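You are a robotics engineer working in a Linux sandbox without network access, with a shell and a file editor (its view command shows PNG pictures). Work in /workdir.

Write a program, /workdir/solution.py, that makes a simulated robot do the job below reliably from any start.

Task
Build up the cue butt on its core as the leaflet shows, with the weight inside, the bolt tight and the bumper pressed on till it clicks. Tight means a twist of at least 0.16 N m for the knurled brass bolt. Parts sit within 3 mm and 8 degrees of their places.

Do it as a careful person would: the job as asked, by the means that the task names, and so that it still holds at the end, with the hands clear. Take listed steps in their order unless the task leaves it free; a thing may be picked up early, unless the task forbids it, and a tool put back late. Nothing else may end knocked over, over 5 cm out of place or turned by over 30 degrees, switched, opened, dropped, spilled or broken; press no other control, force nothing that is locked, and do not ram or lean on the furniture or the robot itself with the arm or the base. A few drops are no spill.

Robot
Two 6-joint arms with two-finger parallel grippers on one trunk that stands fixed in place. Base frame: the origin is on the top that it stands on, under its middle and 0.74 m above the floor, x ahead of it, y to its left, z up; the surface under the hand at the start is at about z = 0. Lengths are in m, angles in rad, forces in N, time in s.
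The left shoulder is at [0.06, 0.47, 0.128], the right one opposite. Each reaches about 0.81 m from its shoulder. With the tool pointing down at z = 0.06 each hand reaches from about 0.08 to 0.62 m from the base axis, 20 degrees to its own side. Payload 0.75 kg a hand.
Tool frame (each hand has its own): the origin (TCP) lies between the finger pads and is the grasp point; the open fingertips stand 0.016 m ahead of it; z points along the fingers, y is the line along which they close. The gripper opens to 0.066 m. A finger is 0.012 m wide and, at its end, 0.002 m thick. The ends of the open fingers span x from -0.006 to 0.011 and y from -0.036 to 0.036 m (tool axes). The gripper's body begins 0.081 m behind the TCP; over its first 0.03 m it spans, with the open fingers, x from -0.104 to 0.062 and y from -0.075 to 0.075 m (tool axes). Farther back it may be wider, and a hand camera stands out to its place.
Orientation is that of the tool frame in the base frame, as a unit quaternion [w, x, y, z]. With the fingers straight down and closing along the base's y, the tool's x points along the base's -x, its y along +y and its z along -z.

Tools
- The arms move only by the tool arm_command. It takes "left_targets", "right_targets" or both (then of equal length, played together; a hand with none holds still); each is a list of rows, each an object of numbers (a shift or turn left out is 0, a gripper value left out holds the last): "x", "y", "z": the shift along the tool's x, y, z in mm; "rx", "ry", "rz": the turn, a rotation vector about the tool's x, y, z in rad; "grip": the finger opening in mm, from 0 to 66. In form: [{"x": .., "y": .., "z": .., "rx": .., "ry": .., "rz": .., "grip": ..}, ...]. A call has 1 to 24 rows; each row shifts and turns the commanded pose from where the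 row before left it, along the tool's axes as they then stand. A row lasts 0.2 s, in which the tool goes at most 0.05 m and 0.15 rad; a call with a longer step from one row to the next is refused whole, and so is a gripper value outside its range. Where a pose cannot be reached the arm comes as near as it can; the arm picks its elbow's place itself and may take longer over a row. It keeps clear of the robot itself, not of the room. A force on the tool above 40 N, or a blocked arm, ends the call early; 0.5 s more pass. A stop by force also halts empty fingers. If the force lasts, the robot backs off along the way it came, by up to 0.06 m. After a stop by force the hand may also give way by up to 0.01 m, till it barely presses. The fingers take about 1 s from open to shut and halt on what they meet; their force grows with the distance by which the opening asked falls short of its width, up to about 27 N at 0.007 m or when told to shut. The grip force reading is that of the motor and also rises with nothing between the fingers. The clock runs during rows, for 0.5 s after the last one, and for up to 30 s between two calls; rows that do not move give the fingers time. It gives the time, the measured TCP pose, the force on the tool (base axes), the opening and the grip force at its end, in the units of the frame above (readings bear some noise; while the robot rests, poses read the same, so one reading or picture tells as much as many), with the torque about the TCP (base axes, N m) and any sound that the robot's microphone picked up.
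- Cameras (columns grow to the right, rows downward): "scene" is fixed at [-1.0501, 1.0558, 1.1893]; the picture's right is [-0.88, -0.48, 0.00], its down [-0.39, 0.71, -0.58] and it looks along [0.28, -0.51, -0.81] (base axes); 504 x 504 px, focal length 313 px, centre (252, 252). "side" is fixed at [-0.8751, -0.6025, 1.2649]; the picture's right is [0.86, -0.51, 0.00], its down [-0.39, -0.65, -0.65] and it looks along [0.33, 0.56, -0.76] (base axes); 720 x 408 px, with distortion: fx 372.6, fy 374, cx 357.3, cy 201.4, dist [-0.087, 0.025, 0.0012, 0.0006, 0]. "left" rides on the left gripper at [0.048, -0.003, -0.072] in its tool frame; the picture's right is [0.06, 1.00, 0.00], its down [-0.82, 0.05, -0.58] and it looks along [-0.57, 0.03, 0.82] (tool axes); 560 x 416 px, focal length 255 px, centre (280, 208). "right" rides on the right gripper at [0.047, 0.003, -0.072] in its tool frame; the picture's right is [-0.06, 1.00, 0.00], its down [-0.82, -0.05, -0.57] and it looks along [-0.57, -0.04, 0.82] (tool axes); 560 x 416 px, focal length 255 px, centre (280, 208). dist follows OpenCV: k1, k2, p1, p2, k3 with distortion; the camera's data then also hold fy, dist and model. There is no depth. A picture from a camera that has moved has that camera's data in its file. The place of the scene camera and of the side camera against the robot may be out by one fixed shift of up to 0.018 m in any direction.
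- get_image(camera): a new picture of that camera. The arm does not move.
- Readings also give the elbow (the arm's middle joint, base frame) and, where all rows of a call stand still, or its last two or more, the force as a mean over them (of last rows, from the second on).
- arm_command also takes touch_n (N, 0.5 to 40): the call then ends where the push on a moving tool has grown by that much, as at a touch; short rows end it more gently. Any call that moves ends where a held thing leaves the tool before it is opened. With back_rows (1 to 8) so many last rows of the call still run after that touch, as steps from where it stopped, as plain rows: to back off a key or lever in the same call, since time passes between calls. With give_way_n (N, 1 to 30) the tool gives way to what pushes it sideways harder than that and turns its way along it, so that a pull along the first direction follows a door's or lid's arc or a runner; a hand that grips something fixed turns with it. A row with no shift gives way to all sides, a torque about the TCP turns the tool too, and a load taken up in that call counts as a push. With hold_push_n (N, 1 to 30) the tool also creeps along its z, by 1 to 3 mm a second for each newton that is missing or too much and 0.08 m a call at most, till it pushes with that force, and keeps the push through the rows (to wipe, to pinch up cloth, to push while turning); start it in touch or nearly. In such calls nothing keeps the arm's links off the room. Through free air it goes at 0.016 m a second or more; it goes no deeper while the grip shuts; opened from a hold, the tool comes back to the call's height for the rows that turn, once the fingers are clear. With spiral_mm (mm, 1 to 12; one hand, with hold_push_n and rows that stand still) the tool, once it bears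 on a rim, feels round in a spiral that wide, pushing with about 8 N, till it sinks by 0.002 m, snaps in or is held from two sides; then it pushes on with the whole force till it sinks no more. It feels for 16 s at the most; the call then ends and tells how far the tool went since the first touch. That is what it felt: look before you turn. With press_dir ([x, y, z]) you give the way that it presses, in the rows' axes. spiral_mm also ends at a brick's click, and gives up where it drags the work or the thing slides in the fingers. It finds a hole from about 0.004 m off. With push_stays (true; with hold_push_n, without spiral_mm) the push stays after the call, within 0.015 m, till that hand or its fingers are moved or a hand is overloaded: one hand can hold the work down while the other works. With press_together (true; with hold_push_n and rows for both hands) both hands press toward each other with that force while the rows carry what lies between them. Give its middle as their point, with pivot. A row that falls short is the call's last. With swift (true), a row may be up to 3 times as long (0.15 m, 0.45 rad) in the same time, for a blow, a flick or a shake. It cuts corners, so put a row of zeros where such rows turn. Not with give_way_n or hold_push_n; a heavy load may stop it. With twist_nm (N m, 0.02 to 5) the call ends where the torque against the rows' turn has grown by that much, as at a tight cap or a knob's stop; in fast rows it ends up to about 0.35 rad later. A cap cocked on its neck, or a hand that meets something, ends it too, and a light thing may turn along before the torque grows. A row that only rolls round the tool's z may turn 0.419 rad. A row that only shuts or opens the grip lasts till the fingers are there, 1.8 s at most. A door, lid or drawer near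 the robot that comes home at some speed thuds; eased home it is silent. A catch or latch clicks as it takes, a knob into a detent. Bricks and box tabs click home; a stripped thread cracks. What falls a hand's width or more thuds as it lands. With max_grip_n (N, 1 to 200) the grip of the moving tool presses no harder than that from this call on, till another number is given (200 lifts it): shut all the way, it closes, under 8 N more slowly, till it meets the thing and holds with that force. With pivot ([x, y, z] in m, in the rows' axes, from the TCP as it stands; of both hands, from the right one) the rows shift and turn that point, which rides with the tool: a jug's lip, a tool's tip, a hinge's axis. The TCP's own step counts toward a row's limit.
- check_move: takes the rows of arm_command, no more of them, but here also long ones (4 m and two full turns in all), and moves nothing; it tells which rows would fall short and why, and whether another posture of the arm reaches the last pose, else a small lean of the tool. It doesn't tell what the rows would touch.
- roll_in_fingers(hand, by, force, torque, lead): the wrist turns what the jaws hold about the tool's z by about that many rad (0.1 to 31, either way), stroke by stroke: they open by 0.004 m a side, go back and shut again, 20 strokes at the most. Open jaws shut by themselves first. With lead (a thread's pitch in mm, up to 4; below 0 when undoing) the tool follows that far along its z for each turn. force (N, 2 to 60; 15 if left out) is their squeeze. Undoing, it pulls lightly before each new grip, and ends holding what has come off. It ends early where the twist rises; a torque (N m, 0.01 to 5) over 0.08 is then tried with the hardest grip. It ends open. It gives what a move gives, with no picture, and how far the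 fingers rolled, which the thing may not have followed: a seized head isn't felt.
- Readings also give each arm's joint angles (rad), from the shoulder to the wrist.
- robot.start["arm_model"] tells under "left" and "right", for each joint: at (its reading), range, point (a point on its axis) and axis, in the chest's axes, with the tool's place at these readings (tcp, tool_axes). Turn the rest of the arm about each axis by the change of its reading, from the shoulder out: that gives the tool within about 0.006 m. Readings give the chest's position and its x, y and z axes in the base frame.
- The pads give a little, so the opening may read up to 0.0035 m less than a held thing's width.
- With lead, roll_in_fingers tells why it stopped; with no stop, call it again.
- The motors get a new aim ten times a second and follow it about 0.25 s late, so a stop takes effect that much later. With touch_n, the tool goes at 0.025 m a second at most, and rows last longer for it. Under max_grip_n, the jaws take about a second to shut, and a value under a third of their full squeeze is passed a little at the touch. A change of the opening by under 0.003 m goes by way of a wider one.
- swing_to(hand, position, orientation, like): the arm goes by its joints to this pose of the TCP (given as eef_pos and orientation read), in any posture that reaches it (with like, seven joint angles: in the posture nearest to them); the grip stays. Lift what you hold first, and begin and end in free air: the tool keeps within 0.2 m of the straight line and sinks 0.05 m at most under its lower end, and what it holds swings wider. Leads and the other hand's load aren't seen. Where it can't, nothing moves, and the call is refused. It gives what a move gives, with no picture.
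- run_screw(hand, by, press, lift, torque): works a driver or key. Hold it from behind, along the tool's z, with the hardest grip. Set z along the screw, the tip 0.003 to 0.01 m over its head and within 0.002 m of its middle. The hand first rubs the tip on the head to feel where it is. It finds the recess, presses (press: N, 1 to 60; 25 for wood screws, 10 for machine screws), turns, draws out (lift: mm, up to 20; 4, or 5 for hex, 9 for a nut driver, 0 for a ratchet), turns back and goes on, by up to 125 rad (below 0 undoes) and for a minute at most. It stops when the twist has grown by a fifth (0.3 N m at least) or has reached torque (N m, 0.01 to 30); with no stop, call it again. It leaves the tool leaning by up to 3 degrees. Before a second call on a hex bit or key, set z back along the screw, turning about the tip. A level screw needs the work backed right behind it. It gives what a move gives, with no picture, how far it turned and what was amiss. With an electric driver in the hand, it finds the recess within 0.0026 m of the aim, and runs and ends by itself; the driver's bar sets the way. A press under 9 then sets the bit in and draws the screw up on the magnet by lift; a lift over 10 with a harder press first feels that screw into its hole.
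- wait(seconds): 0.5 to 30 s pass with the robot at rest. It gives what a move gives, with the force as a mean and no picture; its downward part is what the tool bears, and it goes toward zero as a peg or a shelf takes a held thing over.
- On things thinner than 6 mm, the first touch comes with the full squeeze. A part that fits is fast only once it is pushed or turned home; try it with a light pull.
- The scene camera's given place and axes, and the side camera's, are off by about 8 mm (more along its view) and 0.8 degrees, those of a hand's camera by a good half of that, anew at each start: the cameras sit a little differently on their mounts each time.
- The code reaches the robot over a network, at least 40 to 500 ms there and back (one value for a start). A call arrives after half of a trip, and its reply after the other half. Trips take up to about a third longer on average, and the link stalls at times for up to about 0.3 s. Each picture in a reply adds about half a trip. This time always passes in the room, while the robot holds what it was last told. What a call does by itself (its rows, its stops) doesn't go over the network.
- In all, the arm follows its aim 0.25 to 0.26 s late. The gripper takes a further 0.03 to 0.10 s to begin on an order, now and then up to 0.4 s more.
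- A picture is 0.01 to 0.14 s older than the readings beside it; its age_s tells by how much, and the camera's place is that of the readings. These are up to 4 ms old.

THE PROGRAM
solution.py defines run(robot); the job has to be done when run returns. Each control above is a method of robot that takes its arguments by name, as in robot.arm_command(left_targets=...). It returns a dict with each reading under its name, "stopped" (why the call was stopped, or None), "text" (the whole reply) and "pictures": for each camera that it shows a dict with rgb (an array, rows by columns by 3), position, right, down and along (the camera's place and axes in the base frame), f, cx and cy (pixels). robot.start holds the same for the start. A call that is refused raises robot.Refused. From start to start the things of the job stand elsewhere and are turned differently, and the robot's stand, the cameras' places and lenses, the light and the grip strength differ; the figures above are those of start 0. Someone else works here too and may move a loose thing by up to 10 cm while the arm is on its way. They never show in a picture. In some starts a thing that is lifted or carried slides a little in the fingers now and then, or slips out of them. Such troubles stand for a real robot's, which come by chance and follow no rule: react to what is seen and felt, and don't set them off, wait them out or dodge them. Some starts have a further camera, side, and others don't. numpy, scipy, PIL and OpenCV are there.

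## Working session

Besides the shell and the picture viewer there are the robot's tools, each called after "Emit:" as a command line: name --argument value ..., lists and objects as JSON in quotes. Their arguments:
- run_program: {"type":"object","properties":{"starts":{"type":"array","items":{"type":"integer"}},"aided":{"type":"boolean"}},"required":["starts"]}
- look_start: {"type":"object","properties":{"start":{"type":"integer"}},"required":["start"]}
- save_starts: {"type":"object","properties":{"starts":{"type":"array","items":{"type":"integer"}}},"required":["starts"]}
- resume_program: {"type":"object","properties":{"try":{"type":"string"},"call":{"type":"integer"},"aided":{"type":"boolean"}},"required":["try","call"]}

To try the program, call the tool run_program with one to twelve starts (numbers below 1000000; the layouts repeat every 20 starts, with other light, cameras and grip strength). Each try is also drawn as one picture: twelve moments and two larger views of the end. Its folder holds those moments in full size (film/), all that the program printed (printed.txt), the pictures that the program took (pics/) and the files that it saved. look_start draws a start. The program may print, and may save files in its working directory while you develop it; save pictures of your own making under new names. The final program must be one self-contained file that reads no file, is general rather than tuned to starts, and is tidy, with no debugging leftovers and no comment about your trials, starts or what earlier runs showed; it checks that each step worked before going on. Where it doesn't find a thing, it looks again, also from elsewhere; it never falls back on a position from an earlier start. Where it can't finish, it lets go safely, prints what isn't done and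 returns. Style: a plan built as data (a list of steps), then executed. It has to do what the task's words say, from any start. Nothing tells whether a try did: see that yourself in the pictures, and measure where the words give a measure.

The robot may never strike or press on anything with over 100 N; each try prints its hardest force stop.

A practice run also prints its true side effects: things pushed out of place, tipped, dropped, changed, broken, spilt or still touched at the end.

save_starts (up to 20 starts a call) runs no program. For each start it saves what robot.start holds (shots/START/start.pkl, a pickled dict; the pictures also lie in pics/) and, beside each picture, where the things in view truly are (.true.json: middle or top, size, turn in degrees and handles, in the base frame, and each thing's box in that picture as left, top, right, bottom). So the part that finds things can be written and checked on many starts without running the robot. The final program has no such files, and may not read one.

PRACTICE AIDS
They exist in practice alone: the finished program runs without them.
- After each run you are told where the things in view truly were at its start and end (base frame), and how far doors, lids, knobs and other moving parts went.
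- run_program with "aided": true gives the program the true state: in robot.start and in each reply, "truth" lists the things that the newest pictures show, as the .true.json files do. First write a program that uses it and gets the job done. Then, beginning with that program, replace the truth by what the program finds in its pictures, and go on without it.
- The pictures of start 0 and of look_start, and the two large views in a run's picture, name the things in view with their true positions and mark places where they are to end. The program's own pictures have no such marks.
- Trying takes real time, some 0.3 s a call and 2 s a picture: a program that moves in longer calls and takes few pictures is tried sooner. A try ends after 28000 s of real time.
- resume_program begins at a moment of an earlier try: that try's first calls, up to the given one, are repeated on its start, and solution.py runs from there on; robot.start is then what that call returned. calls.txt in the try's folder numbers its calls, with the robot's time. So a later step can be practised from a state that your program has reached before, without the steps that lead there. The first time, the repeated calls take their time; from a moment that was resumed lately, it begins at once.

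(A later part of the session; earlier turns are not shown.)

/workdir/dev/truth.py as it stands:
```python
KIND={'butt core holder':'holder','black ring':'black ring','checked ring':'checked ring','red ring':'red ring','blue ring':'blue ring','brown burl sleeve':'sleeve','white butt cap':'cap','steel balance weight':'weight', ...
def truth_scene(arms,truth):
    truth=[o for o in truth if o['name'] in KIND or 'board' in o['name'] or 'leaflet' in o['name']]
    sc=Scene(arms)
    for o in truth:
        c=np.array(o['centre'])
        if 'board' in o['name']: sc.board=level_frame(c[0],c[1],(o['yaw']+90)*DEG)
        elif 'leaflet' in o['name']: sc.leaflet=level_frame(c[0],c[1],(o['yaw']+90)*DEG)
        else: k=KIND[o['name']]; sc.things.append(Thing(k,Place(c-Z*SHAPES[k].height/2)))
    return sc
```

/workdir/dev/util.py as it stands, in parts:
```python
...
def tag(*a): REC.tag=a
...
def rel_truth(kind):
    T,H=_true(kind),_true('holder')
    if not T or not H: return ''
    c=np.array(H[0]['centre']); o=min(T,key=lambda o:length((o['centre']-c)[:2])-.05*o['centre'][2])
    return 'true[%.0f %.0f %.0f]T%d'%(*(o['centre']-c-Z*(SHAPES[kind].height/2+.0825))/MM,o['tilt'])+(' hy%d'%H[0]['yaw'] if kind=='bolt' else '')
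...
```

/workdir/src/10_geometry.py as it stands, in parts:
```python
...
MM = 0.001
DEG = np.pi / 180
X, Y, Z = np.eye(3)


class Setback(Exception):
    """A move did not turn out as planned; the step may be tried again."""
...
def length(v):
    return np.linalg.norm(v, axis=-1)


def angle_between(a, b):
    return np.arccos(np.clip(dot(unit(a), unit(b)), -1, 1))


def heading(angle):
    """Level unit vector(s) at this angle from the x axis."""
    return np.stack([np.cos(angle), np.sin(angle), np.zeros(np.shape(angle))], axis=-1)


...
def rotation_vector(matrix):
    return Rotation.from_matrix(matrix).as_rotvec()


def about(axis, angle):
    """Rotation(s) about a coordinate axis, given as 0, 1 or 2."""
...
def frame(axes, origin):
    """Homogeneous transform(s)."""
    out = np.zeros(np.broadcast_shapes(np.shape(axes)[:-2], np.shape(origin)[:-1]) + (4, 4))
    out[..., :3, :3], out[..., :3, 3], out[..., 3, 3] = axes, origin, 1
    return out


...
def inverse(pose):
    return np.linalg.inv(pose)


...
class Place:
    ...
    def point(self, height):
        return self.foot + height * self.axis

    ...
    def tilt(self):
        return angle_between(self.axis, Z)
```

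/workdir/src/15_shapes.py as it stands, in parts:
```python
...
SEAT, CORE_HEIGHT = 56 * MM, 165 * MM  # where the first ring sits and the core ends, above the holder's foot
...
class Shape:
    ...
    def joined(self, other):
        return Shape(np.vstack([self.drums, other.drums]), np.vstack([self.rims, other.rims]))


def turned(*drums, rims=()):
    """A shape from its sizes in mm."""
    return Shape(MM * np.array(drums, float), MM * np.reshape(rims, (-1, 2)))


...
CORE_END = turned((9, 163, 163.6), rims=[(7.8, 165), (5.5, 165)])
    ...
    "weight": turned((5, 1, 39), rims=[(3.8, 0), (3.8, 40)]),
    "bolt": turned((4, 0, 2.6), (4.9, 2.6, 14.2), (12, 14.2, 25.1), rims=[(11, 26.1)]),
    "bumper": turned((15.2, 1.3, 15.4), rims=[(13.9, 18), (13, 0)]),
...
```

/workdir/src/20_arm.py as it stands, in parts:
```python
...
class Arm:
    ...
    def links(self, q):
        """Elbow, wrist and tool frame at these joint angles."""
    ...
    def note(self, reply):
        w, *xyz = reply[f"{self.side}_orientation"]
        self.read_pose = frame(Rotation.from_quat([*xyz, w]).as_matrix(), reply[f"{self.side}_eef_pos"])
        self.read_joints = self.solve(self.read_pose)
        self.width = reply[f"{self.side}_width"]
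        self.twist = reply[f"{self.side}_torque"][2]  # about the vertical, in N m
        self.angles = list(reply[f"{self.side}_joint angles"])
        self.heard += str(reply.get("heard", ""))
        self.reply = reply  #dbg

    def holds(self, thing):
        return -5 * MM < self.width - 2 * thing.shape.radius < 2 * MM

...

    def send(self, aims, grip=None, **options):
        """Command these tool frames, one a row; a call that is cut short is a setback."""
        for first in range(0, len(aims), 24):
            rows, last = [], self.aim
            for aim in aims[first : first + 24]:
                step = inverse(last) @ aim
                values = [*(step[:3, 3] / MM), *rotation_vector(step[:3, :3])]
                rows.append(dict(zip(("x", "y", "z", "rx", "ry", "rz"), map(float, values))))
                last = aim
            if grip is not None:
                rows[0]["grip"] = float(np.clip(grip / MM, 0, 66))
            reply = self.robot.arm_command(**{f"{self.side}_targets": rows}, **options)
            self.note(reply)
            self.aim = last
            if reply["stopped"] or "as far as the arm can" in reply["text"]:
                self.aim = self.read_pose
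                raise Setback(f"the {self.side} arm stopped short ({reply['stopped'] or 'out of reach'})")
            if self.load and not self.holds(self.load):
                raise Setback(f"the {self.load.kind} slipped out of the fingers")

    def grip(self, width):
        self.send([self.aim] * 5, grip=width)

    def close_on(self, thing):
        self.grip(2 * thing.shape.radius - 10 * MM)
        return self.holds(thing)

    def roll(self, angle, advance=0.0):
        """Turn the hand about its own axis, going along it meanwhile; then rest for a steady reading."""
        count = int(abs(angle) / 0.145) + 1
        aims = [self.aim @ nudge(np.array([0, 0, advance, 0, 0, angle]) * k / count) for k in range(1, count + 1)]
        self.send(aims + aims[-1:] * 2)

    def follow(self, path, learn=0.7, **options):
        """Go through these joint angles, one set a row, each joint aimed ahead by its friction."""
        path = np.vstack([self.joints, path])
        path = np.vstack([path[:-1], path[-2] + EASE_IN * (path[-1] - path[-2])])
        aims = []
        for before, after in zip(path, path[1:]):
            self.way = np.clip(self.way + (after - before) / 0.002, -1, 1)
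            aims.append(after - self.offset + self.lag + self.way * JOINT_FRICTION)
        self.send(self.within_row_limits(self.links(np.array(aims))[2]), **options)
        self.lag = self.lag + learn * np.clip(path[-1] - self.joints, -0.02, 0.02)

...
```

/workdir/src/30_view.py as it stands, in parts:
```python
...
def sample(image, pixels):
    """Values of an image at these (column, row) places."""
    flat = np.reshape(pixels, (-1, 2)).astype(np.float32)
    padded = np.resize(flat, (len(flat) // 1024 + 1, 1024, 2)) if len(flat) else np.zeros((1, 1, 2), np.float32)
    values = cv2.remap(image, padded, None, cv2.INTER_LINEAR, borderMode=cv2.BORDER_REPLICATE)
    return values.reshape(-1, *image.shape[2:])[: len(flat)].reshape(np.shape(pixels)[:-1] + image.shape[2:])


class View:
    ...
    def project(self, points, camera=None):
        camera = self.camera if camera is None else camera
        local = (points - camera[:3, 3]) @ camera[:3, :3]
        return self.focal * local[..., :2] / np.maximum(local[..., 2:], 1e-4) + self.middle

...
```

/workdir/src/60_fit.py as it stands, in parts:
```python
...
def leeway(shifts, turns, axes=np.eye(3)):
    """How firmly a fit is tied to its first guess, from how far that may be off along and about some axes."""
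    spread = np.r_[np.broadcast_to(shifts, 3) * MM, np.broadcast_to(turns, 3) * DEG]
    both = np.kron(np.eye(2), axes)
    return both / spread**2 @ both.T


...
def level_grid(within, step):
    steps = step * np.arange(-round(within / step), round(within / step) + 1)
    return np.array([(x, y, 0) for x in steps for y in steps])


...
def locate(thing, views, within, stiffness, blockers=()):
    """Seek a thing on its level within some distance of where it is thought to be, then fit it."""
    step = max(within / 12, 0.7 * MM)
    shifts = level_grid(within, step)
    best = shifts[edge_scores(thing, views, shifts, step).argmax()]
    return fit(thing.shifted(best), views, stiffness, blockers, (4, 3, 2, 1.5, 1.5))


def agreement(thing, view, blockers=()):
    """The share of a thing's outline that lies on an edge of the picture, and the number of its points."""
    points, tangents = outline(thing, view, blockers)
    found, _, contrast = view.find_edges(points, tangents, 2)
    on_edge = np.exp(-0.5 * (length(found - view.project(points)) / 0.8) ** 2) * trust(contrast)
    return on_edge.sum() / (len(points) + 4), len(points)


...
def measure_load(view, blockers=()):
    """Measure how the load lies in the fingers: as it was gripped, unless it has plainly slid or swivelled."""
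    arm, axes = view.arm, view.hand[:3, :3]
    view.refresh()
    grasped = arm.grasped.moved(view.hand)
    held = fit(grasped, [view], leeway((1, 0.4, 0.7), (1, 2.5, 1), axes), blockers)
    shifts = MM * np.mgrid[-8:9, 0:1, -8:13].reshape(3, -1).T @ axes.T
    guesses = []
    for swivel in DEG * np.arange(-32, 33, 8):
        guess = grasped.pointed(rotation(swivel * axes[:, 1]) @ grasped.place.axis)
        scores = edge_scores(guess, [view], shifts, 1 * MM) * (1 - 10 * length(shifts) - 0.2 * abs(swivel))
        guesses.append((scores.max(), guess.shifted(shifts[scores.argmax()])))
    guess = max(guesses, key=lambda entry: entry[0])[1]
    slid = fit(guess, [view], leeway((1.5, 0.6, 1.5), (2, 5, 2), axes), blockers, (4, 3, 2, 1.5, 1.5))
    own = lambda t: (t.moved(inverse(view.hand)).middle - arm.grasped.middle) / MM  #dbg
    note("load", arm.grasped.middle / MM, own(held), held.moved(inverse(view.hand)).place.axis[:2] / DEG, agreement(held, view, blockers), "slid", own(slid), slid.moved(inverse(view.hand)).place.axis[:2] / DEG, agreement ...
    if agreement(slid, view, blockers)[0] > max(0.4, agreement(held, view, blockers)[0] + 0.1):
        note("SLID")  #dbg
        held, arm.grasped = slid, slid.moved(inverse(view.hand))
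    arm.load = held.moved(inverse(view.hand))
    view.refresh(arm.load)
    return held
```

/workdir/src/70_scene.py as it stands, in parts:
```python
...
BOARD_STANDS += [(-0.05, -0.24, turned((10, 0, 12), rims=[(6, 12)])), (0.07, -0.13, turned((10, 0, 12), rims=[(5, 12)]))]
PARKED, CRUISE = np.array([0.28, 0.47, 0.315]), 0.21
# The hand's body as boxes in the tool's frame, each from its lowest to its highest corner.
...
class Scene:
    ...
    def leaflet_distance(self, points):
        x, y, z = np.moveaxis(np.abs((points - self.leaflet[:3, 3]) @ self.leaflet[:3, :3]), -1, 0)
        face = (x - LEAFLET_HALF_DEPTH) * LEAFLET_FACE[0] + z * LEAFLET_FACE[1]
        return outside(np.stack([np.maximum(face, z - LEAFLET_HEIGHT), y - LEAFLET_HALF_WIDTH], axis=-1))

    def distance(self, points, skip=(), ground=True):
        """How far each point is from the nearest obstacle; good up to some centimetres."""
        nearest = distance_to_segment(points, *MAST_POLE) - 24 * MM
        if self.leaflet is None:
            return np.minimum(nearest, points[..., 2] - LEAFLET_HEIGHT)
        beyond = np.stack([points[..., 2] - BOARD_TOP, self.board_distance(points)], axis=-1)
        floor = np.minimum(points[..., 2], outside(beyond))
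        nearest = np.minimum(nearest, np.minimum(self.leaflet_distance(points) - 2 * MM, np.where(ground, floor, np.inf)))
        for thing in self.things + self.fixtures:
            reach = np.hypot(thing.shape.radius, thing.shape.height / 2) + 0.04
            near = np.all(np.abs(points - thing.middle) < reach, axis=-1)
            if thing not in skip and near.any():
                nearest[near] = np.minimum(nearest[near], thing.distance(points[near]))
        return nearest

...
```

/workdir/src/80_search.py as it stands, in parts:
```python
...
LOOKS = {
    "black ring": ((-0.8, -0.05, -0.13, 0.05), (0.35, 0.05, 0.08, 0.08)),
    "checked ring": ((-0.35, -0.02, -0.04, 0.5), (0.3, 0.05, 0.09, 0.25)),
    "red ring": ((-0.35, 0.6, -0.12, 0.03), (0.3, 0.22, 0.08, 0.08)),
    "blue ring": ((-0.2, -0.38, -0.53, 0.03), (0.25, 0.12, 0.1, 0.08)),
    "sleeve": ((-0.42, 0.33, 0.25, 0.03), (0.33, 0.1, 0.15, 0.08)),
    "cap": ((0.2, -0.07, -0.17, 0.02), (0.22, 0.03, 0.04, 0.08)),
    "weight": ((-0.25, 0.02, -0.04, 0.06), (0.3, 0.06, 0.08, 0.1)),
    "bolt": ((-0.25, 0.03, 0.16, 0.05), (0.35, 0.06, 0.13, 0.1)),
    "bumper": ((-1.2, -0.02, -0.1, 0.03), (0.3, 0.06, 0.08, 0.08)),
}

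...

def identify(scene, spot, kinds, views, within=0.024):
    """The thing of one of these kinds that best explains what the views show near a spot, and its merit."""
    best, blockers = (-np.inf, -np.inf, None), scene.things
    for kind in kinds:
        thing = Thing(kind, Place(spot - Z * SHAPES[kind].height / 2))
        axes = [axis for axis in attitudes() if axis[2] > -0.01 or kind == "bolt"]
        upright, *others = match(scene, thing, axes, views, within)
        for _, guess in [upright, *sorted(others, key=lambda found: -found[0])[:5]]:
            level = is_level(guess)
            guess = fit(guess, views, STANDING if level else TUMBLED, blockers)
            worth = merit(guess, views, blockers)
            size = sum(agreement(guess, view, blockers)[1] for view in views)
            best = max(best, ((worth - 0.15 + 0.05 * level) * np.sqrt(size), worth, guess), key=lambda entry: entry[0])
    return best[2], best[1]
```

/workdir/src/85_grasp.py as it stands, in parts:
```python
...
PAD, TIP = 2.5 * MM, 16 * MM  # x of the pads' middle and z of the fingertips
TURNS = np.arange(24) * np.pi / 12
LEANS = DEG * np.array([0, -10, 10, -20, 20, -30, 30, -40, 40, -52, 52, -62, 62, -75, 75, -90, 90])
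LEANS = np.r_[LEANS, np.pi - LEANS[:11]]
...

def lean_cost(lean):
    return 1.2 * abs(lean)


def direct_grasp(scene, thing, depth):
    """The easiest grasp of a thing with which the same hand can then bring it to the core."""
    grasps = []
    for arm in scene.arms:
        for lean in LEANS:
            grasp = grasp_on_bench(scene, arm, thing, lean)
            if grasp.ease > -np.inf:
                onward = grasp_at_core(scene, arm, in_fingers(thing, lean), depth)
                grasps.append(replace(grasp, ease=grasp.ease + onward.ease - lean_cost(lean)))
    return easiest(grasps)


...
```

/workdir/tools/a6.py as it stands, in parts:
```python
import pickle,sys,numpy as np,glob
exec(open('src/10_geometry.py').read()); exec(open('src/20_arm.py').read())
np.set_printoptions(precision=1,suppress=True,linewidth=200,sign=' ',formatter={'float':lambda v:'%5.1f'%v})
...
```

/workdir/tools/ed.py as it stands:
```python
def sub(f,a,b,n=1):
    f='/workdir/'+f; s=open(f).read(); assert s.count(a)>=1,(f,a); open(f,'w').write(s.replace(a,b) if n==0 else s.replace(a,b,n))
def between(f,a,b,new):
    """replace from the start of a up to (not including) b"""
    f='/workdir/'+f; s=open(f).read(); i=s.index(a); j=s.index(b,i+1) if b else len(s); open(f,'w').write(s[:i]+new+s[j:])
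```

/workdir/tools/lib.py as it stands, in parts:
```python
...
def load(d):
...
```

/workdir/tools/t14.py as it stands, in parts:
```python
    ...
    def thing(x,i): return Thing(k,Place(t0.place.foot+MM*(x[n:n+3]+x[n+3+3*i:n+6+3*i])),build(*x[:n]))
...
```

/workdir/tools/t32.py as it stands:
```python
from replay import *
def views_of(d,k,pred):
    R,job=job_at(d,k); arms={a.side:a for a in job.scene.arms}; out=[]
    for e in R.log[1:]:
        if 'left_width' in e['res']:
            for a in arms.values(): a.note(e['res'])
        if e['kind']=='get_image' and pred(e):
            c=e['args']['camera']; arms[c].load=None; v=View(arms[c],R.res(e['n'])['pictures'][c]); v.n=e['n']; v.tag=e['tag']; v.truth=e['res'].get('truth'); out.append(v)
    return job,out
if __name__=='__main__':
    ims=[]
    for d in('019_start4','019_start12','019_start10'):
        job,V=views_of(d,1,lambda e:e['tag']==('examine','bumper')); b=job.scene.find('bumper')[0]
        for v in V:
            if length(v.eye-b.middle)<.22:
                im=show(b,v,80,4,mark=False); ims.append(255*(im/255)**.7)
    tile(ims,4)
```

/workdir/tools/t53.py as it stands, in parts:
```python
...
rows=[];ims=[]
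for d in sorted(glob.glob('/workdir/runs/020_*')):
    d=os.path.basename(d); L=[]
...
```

View /workdir/v/a.png

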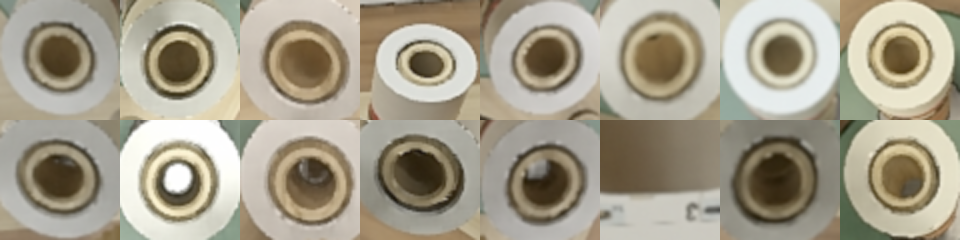

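```bash
cd /workdir/tools; cat > t56.py <<'E'
from t32 import *
def meas(view,top):
    grid=level_grid(4.2*MM,.6*MM); mouth=top+grid[length(grid)<4.3*MM]
    rays=(mouth-view.eye)/(view.eye[2]-top[2])
    off=lambda depth:length((mouth+depth*rays-top)[:,:2])
    face=(off(15*MM)<4*MM)&(off(55*MM)>6.5*MM); wall=off(15*MM)>5.8*MM
    if face.sum()<5 or wall.sum()<5: return None
    tones=view.tones(sample(view.rgb,view.project(mouth))); rim=view.tones(sample(view.rgb,view.project(top+6.6*MM*heading(TURNS))))
    d=tones[face]-np.median(tones[wall],0)
    return np.r_[face.sum(),np.median(d,0),np.median(tones[face],0)-np.median(rim,0),np.percentile(length(d*[.25,1,1]),70)]
for d in sorted(glob.glob('/workdir/runs/020_*'))+glob.glob('/workdir/runs/019_start1[02]'):
    d=os.path.basename(d)
    if not os.path.exists(f'/workdir/runs/{d}/s10.pkl') or d=='020_start8': continue
    try: job,V=views_of(d,10,lambda e:e['tag'] in(('core','weight'),('core','bolt')))
    except Exception as e: print(d,e); continue
    for v in V:
        h=job.scene.holder; top=h.place.point(CORE_HEIGHT); sl=angle_between(v.eye-top,Z)/DEG
        if sl>25: continue
        t=locate(replace(h,shape=CORE_END.joined(turned((15.45,150,166.5),rims=[(9.3,166.5)]))),[v],6*MM,leeway((3,3,2),.05)); m=meas(v,t.place.point(CORE_HEIGHT))
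        if m is not None: print(d[9:],v.tag[1],'%.0f a%.2f'%(sl,agreement(t,v)[0]),m)
E
python t56.py | sort -k2,2 -s
```

```text
16 bolt 20 a0.59 [34.    0.88 -0.24 -0.5  -0.36 -0.07 -0.18  0.67]
16 bolt 19 a0.61 [38.    0.95 -0.26 -0.53 -0.45 -0.07 -0.17  0.69]
17 bolt 20 a0.76 [34.    1.12 -0.21 -0.41 -0.59 -0.07 -0.11  0.57]
17 bolt 6 a0.82 [25.    1.52 -0.11 -0.31  0.15 -0.06 -0.2   0.52]
3 bolt 8 a0.84 [49.   -0.17  0.03  0.1  -0.96  0.16  0.31  0.13]
3 bolt 12 a0.83 [68.    0.01  0.02  0.04 -1.41  0.23  0.45  0.09]
4 bolt 21 a0.76 [28.   -0.08 -0.06 -0.11 -1.19  0.06  0.07  0.15]
4 bolt 16 a0.75 [53.   -0.21 -0.07 -0.14 -1.13  0.03  0.    0.24]
7 bolt 22 a0.65 [30.   -0.22 -0.02  0.09 -1.42  0.16  0.41  0.14]
10 bolt 10 a0.85 [59.    1.48 -0.19 -0.28  0.16 -0.07 -0.15  0.51]
10 bolt 15 a0.86 [61.    1.82 -0.16 -0.26  0.3  -0.06 -0.15  0.55]
12 bolt 6 a0.81 [23.    1.09 -0.14 -0.32  0.43 -0.07 -0.2   0.44]
1 weight 23 a0.71 [22.    0.16 -0.01  0.   -1.05  0.2   0.41  0.04]
13 weight 21 a0.67 [34.    0.09  0.01  0.06 -0.8   0.18  0.34  0.07]
16 weight 22 a0.76 [29.    0.03  0.03  0.06 -1.06  0.19  0.35  0.08]
16 weight 22 a0.80 [29.    0.17  0.   -0.01 -1.22  0.21  0.38  0.05]
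17 weight 23 a0.75 [23.   -0.02  0.02  0.04 -1.69  0.2   0.47  0.07]
17 weight 17 a0.74 [49.    0.04 -0.    0.   -1.25  0.15  0.3   0.03]
18 weight 22 a0.73 [26.    0.07  0.02  0.04 -0.76  0.18  0.31  0.05]
18 weight 12 a0.82 [69.    0.19  0.    0.01 -0.72  0.17  0.31  0.06]
19 weight 17 a0.79 [50.    0.31 -0.02 -0.   -0.91  0.17  0.34  0.09]
19 weight 15 a0.73 [64.    0.36 -0.03 -0.04 -0.56  0.12  0.25  0.12]
3 weight 14 a0.84 [64.   -0.12  0.05  0.08 -1.29  0.21  0.42  0.15]
3 weight 18 a0.83 [44.   -0.17  0.04  0.1  -1.11  0.16  0.34  0.14]
4 weight 24 a0.69 [18.   -0.06  0.03  0.1  -0.91  0.18  0.35  0.11]
7 weight 17 a0.82 [51.    0.01  0.02  0.04 -1.11  0.15  0.33  0.06]
7 weight 14 a0.85 [57.    0.17  0.01  0.01 -1.14  0.17  0.34  0.05]
12 weight 19 a0.80 [42.    0.02  0.02  0.07 -0.83  0.15  0.3   0.08]
12 weight 14 a0.76 [66.    0.23  0.    0.01 -0.68  0.15  0.29  0.07]
```

```bash
cd /workdir; grep -n "BOARD_LABEL\|BOARD_HALF =\|BOARD_TOP =\|BOARD_TOP," src/40_calibrate.py; python - <<'E'
import sys; sys.path.insert(0,'tools')
from ed import *
# ---- shapes
sub('src/15_shapes.py','(12, 14.2, 25.1), rims=[(11, 26.1)]','(11.8, 14.2, 25.1), rims=[(10.8, 26.1)]')
# ---- arm
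between('src/20_arm.py','    def send(self','    def follow(self','''    def send(self, aims, grip=None, **options):
        """Command these tool frames, one a row; True if a twist ends that as asked.  Any other stop is a setback."""
        for first in range(0, len(aims), 24):
            rows, last = [], self.aim
            for aim in aims[first : first + 24]:
                step = inverse(last) @ aim
                values = [*(step[:3, 3] / MM), *rotation_vector(step[:3, :3])]
                rows.append(dict(zip(("x", "y", "z", "rx", "ry", "rz"), map(float, values))))
                last = aim
            if grip is not None:
                rows[0]["grip"] = float(np.clip(grip / MM, 0, 66))
            reply = self.robot.arm_command(**{f"{self.side}_targets": rows}, **options)
            self.note(reply)
            self.aim = last
            if reply["stopped"] or "as far as the arm can" in reply["text"]:
                self.aim, self.lag, self.way = self.read_pose, np.zeros(6), np.zeros(6)
                if "torque grew" in str(reply["stopped"]):
                    return True
                raise Setback(f"the {self.side} arm stopped short ({reply['stopped'] or 'out of reach'})")
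            if self.load and not self.holds(self.load):
                raise Setback(f"the {self.load.kind} slipped out of the fingers")
        return False

    def grip(self, width):
        self.send([self.aim] * 5, grip=width)

    def close_on(self, thing):
        self.grip(2 * thing.shape.radius - 10 * MM)
        return self.holds(thing)

    def relax(self):
        """Stop pushing against the joints' friction, which would make the hand creep on."""
        self.way = np.zeros(6)
        self.send([self.links(self.read_joints + self.lag)[2]])

    def roll(self, angle, step=0.22, **options):
        """Turn the hand about its own axis, by this step a row."""
        count = int(abs(angle) / step) + 1
        return self.send(self.aim @ frame(about(2, np.linspace(0, angle, count + 1)[1:]), 0 * Z), **options)

''')
sub('src/20_arm.py','''        self.twist = reply[f"{self.side}_torque"][2]  # about the vertical, in N m
''','')
# ---- fit
sub('src/60_fit.py','''    if agreement(slid, view, blockers)[0] > max(0.4, agreement(held, view, blockers)[0] + 0.1):
''','''    margin = 0.1 + 0.3 * angle_between(slid.place.axis, held.place.axis)
    if agreement(slid, view, blockers)[0] > max(0.4, agreement(held, view, blockers)[0] + margin):
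''')
# ---- scene
sub('src/70_scene.py','PARKED, CRUISE =','WALL, BENCH_HALF_WIDTH = 0.36, 0.64  # beyond the middle of the board, and to either side of the robot\nPARKED, CRUISE =')
sub('src/70_scene.py','''        nearest = np.minimum(nearest, np.minimum(self.leaflet_distance(points) - 2 * MM, np.where(ground, floor, np.inf)))
''','''        walls = np.minimum(self.board[0, 3] + WALL - points[..., 0], BENCH_HALF_WIDTH - np.abs(points[..., 1]))
        nearest = np.min([nearest, walls, self.leaflet_distance(points) - 2 * MM, np.where(ground, floor, np.inf)], axis=0)
''')
# ---- looks
sub('src/80_search.py','''    "weight": ((-0.25, 0.02, -0.04, 0.06), (0.3, 0.06, 0.08, 0.1)),
    "bolt": ((-0.25, 0.03, 0.16, 0.05), (0.35, 0.06, 0.13, 0.1)),
    "bumper": ((-1.2, -0.02, -0.1, 0.03), (0.3, 0.06, 0.08, 0.08)),
''','''    "weight": ((-0.45, 0.03, -0.02, 0.07), (0.35, 0.08, 0.1, 0.1)),
    "bolt": ((-0.4, 0.04, 0.16, 0.05), (0.45, 0.07, 0.13, 0.1)),
    "bumper": ((-1.35, -0.05, -0.15, 0.05), (0.35, 0.06, 0.08, 0.08)),
''')
sub('src/80_search.py','''def identify(scene''','''def weight_shows(view, top):
    """Whether steel is seen down the bore where the weight should be; the bare wall is yellower than the rim."""
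    grid = level_grid(4.2 * MM, 0.6 * MM)
    mouth = top + grid[length(grid) < 4.3 * MM]
    rays = (mouth - view.eye) / (view.eye[2] - top[2])
    at_weight, at_bottom = (length((mouth + depth * rays - top)[:, :2]) for depth in (15 * MM, 55 * MM))
    face, rim = mouth[(at_weight < 4 * MM) & (at_bottom > 6.5 * MM)], top + 6.6 * MM * heading(TURNS)
    if len(face) < 5:
        return False
    yellowness = [np.median(view.tones(sample(view.rgb, view.project(points)))[:, 2]) for points in (face, rim)]
    note("bore", len(face), angle_between(view.eye - top, Z) / DEG, yellowness[0] - yellowness[1], rel_truth("weight"))  #dbg
    return yellowness[0] < yellowness[1] + 0.17


def identify(scene''')
sub('src/85_grasp.py','TURNS = np.arange(24) * np.pi / 12\n','')
sub('src/10_geometry.py','X, Y, Z = np.eye(3)\n','X, Y, Z = np.eye(3)\nTURNS = np.arange(24) * np.pi / 12\n')
# ---- grasp
between('src/85_grasp.py','def lean_cost','def direct_grasp','''def lean_cost(thing, lean):
    """A hand should lean little, and a long part should not point at its camera, which then cannot tell its tilt."""
    end_on = max(1 - abs(lean - 30 * DEG) / (24 * DEG), 0) * (thing.shape.height > 2 * thing.shape.radius)
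    return 1.2 * abs(lean) + 4 * end_on


''')
sub('src/85_grasp.py','lean_cost(lean)))','lean_cost(thing, lean)))')
E
sed -n 1,22p src/40_calibrate.py
```

```text
5:BOARD_HALF = np.array([0.095, 0.27])
6:BOARD_TOP, PEDESTAL_TOP = 9 * MM, 17 * MM
24:BOARD_LABEL = np.array([[x, y, BOARD_TOP] for x in (-0.094, -0.075) for y in (0.145, 0.26)])


# ---------------------------------------------------------------------------------- calibration

BOARD_HALF = np.array([0.095, 0.27])
BOARD_TOP, PEDESTAL_TOP = 9 * MM, 17 * MM
DARK, BLUISH, REDDISH = np.array([[-0.33, -0.33, -0.33], [-1, 0, 1], [1.5, -1.5, 0]])  # of log colours
MARKS = {"black ring": DARK, "checked ring": DARK, "red ring": REDDISH, "blue ring": BLUISH}
# The rings as they are laid out on the board, with x and y from its middle.
BOARD_RINGS = [
    Thing(kind, Place(np.array([x, y, PEDESTAL_TOP])))
    for kind, x, y in [
        ("black ring", -0.050, 0.115),
        ("black ring", -0.050, -0.115),
        ("black ring", 0.015, 0.115),
        ("black ring", 0.015, -0.115),
        ("checked ring", -0.050, 0.178),
        ("checked ring", -0.050, -0.178),
        ("red ring", 0.015, 0.178),
        ("blue ring", -0.030, 0.241),
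    ]
]
```

```bash
cd /workdir/tools; cat > t57.py <<'E'
from lib import *
rows=pickle.load(open('/workdir/v/ex.pkl','rb'))
def mer(r):
    u,s=LOOKS[r[2]]; return np.average([a[0]-.1*np.clip(length((t-u)/s)-1.5,0,6) for a,t in r[8]],weights=[a[1]+1e-6 for a,t in r[8]])
for k in('weight','bolt','bumper'):
    print(k,'true',np.sort([mer(r) for r in rows if r[2]==k and r[3]])[:12])
    F=sorted([(mer(r),r) for r in rows if r[2]==k and not r[3]],key=lambda x:-x[0])
    print('  false',[('%.2f'%m,r[0][9:],*(r[6]/MM).round().astype(int).tolist()) for m,r in F[:14]])
E
python t57.py; cd ..; grep -h "survey" runs/020_start{13,15,18,19,7,8}/notes.txt | grep -v ====
```

```text
weight true [0.3  0.3  0.32 0.33 0.34 0.37 0.47 0.48 0.5  0.52 0.52 0.52]
  false [('0.48', '19', 133, 203, 11), ('0.41', '18', 257, 218, 24), ('0.38', '7', 114, -159, 11), ('0.37', '8', 273, -209, 13), ('0.37', '7', 116, -159, 11), ('0.36', '14', 399, -226, 10), ('0.36', '14', 412, -212, 11), ('0.35', '7', 117, -159, 12), ('0.35', '7', 116, -159, 12), ('0.34', '15', 503, 97, 19), ('0.34', '13', 240, -224, 7), ('0.32', '7', 113, -86, 21), ('0.32', '13', 257, 218, 20), ('0.29', '14', 509, -166, 13)]
bolt true [0.32 0.33 0.36 0.37 0.39 0.42 0.44 0.46 0.47 0.47 0.49 0.51]
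  false [('0.50', '15', -54, 110, 18), ('0.41', '15', 272, -199, 24), ('0.41', '13', 334, 211, 14), ('0.40', '15', 245, 233, 22), ('0.40', '19', 290, -152, 21), ('0.40', '18', 394, -99, 20), ('0.39', '18', 262, 215, 31), ('0.38', '15', 556, -185, 12), ('0.38', '15', 275, -202, 24), ('0.38', '13', -59, 160, 9), ('0.37', '14', 398, -103, 23), ('0.37', '15', 401, -102, 17), ('0.37', '19', 289, -154, 25), ('0.37', '15', 400, -102, 20)]
bumper true [0.28 0.42 0.5  0.57 0.59 0.59 0.63 0.64 0.64 0.65 0.69 0.7 ]
  false [('0.75', '4', 65, 139, 11), ('0.45', '19', -95, 421, 11), ('0.45', '19', -97, 423, 8), ('0.44', '19', -97, 422, 10), ('0.44', '8', 348, 153, 21), ('0.44', '19', -89, 422, 9), ('0.43', '19', -69, 422, 9), ('0.42', '19', -75, 422, 9), ('0.42', '19', -94, 422, 10), ('0.42', '7', -97, 420, 15), ('0.41', '7', -96, 419, 15), ('0.41', '19', -96, 423, 7), ('0.41', '19', -84, -419, 11), ('0.41', '19', -96, 423, 7)]
56 survey [314.5 38.8] 24 9 err[-3 -1 1]T0
56 survey [321.6 39.4] 24 9 err[3 -1 1]T0
50 survey [316.0 39.8] 22 9 err[-2 -0 1]T0
50 survey [217.2 -10.5] 22 9 err[-1 -1 1]T0
69 survey [167.5 89.8] 28 9 err[-0 -0 -0]T0
55 survey [328.4 38.5] 24 9 err[5 -1 -0]T0
```

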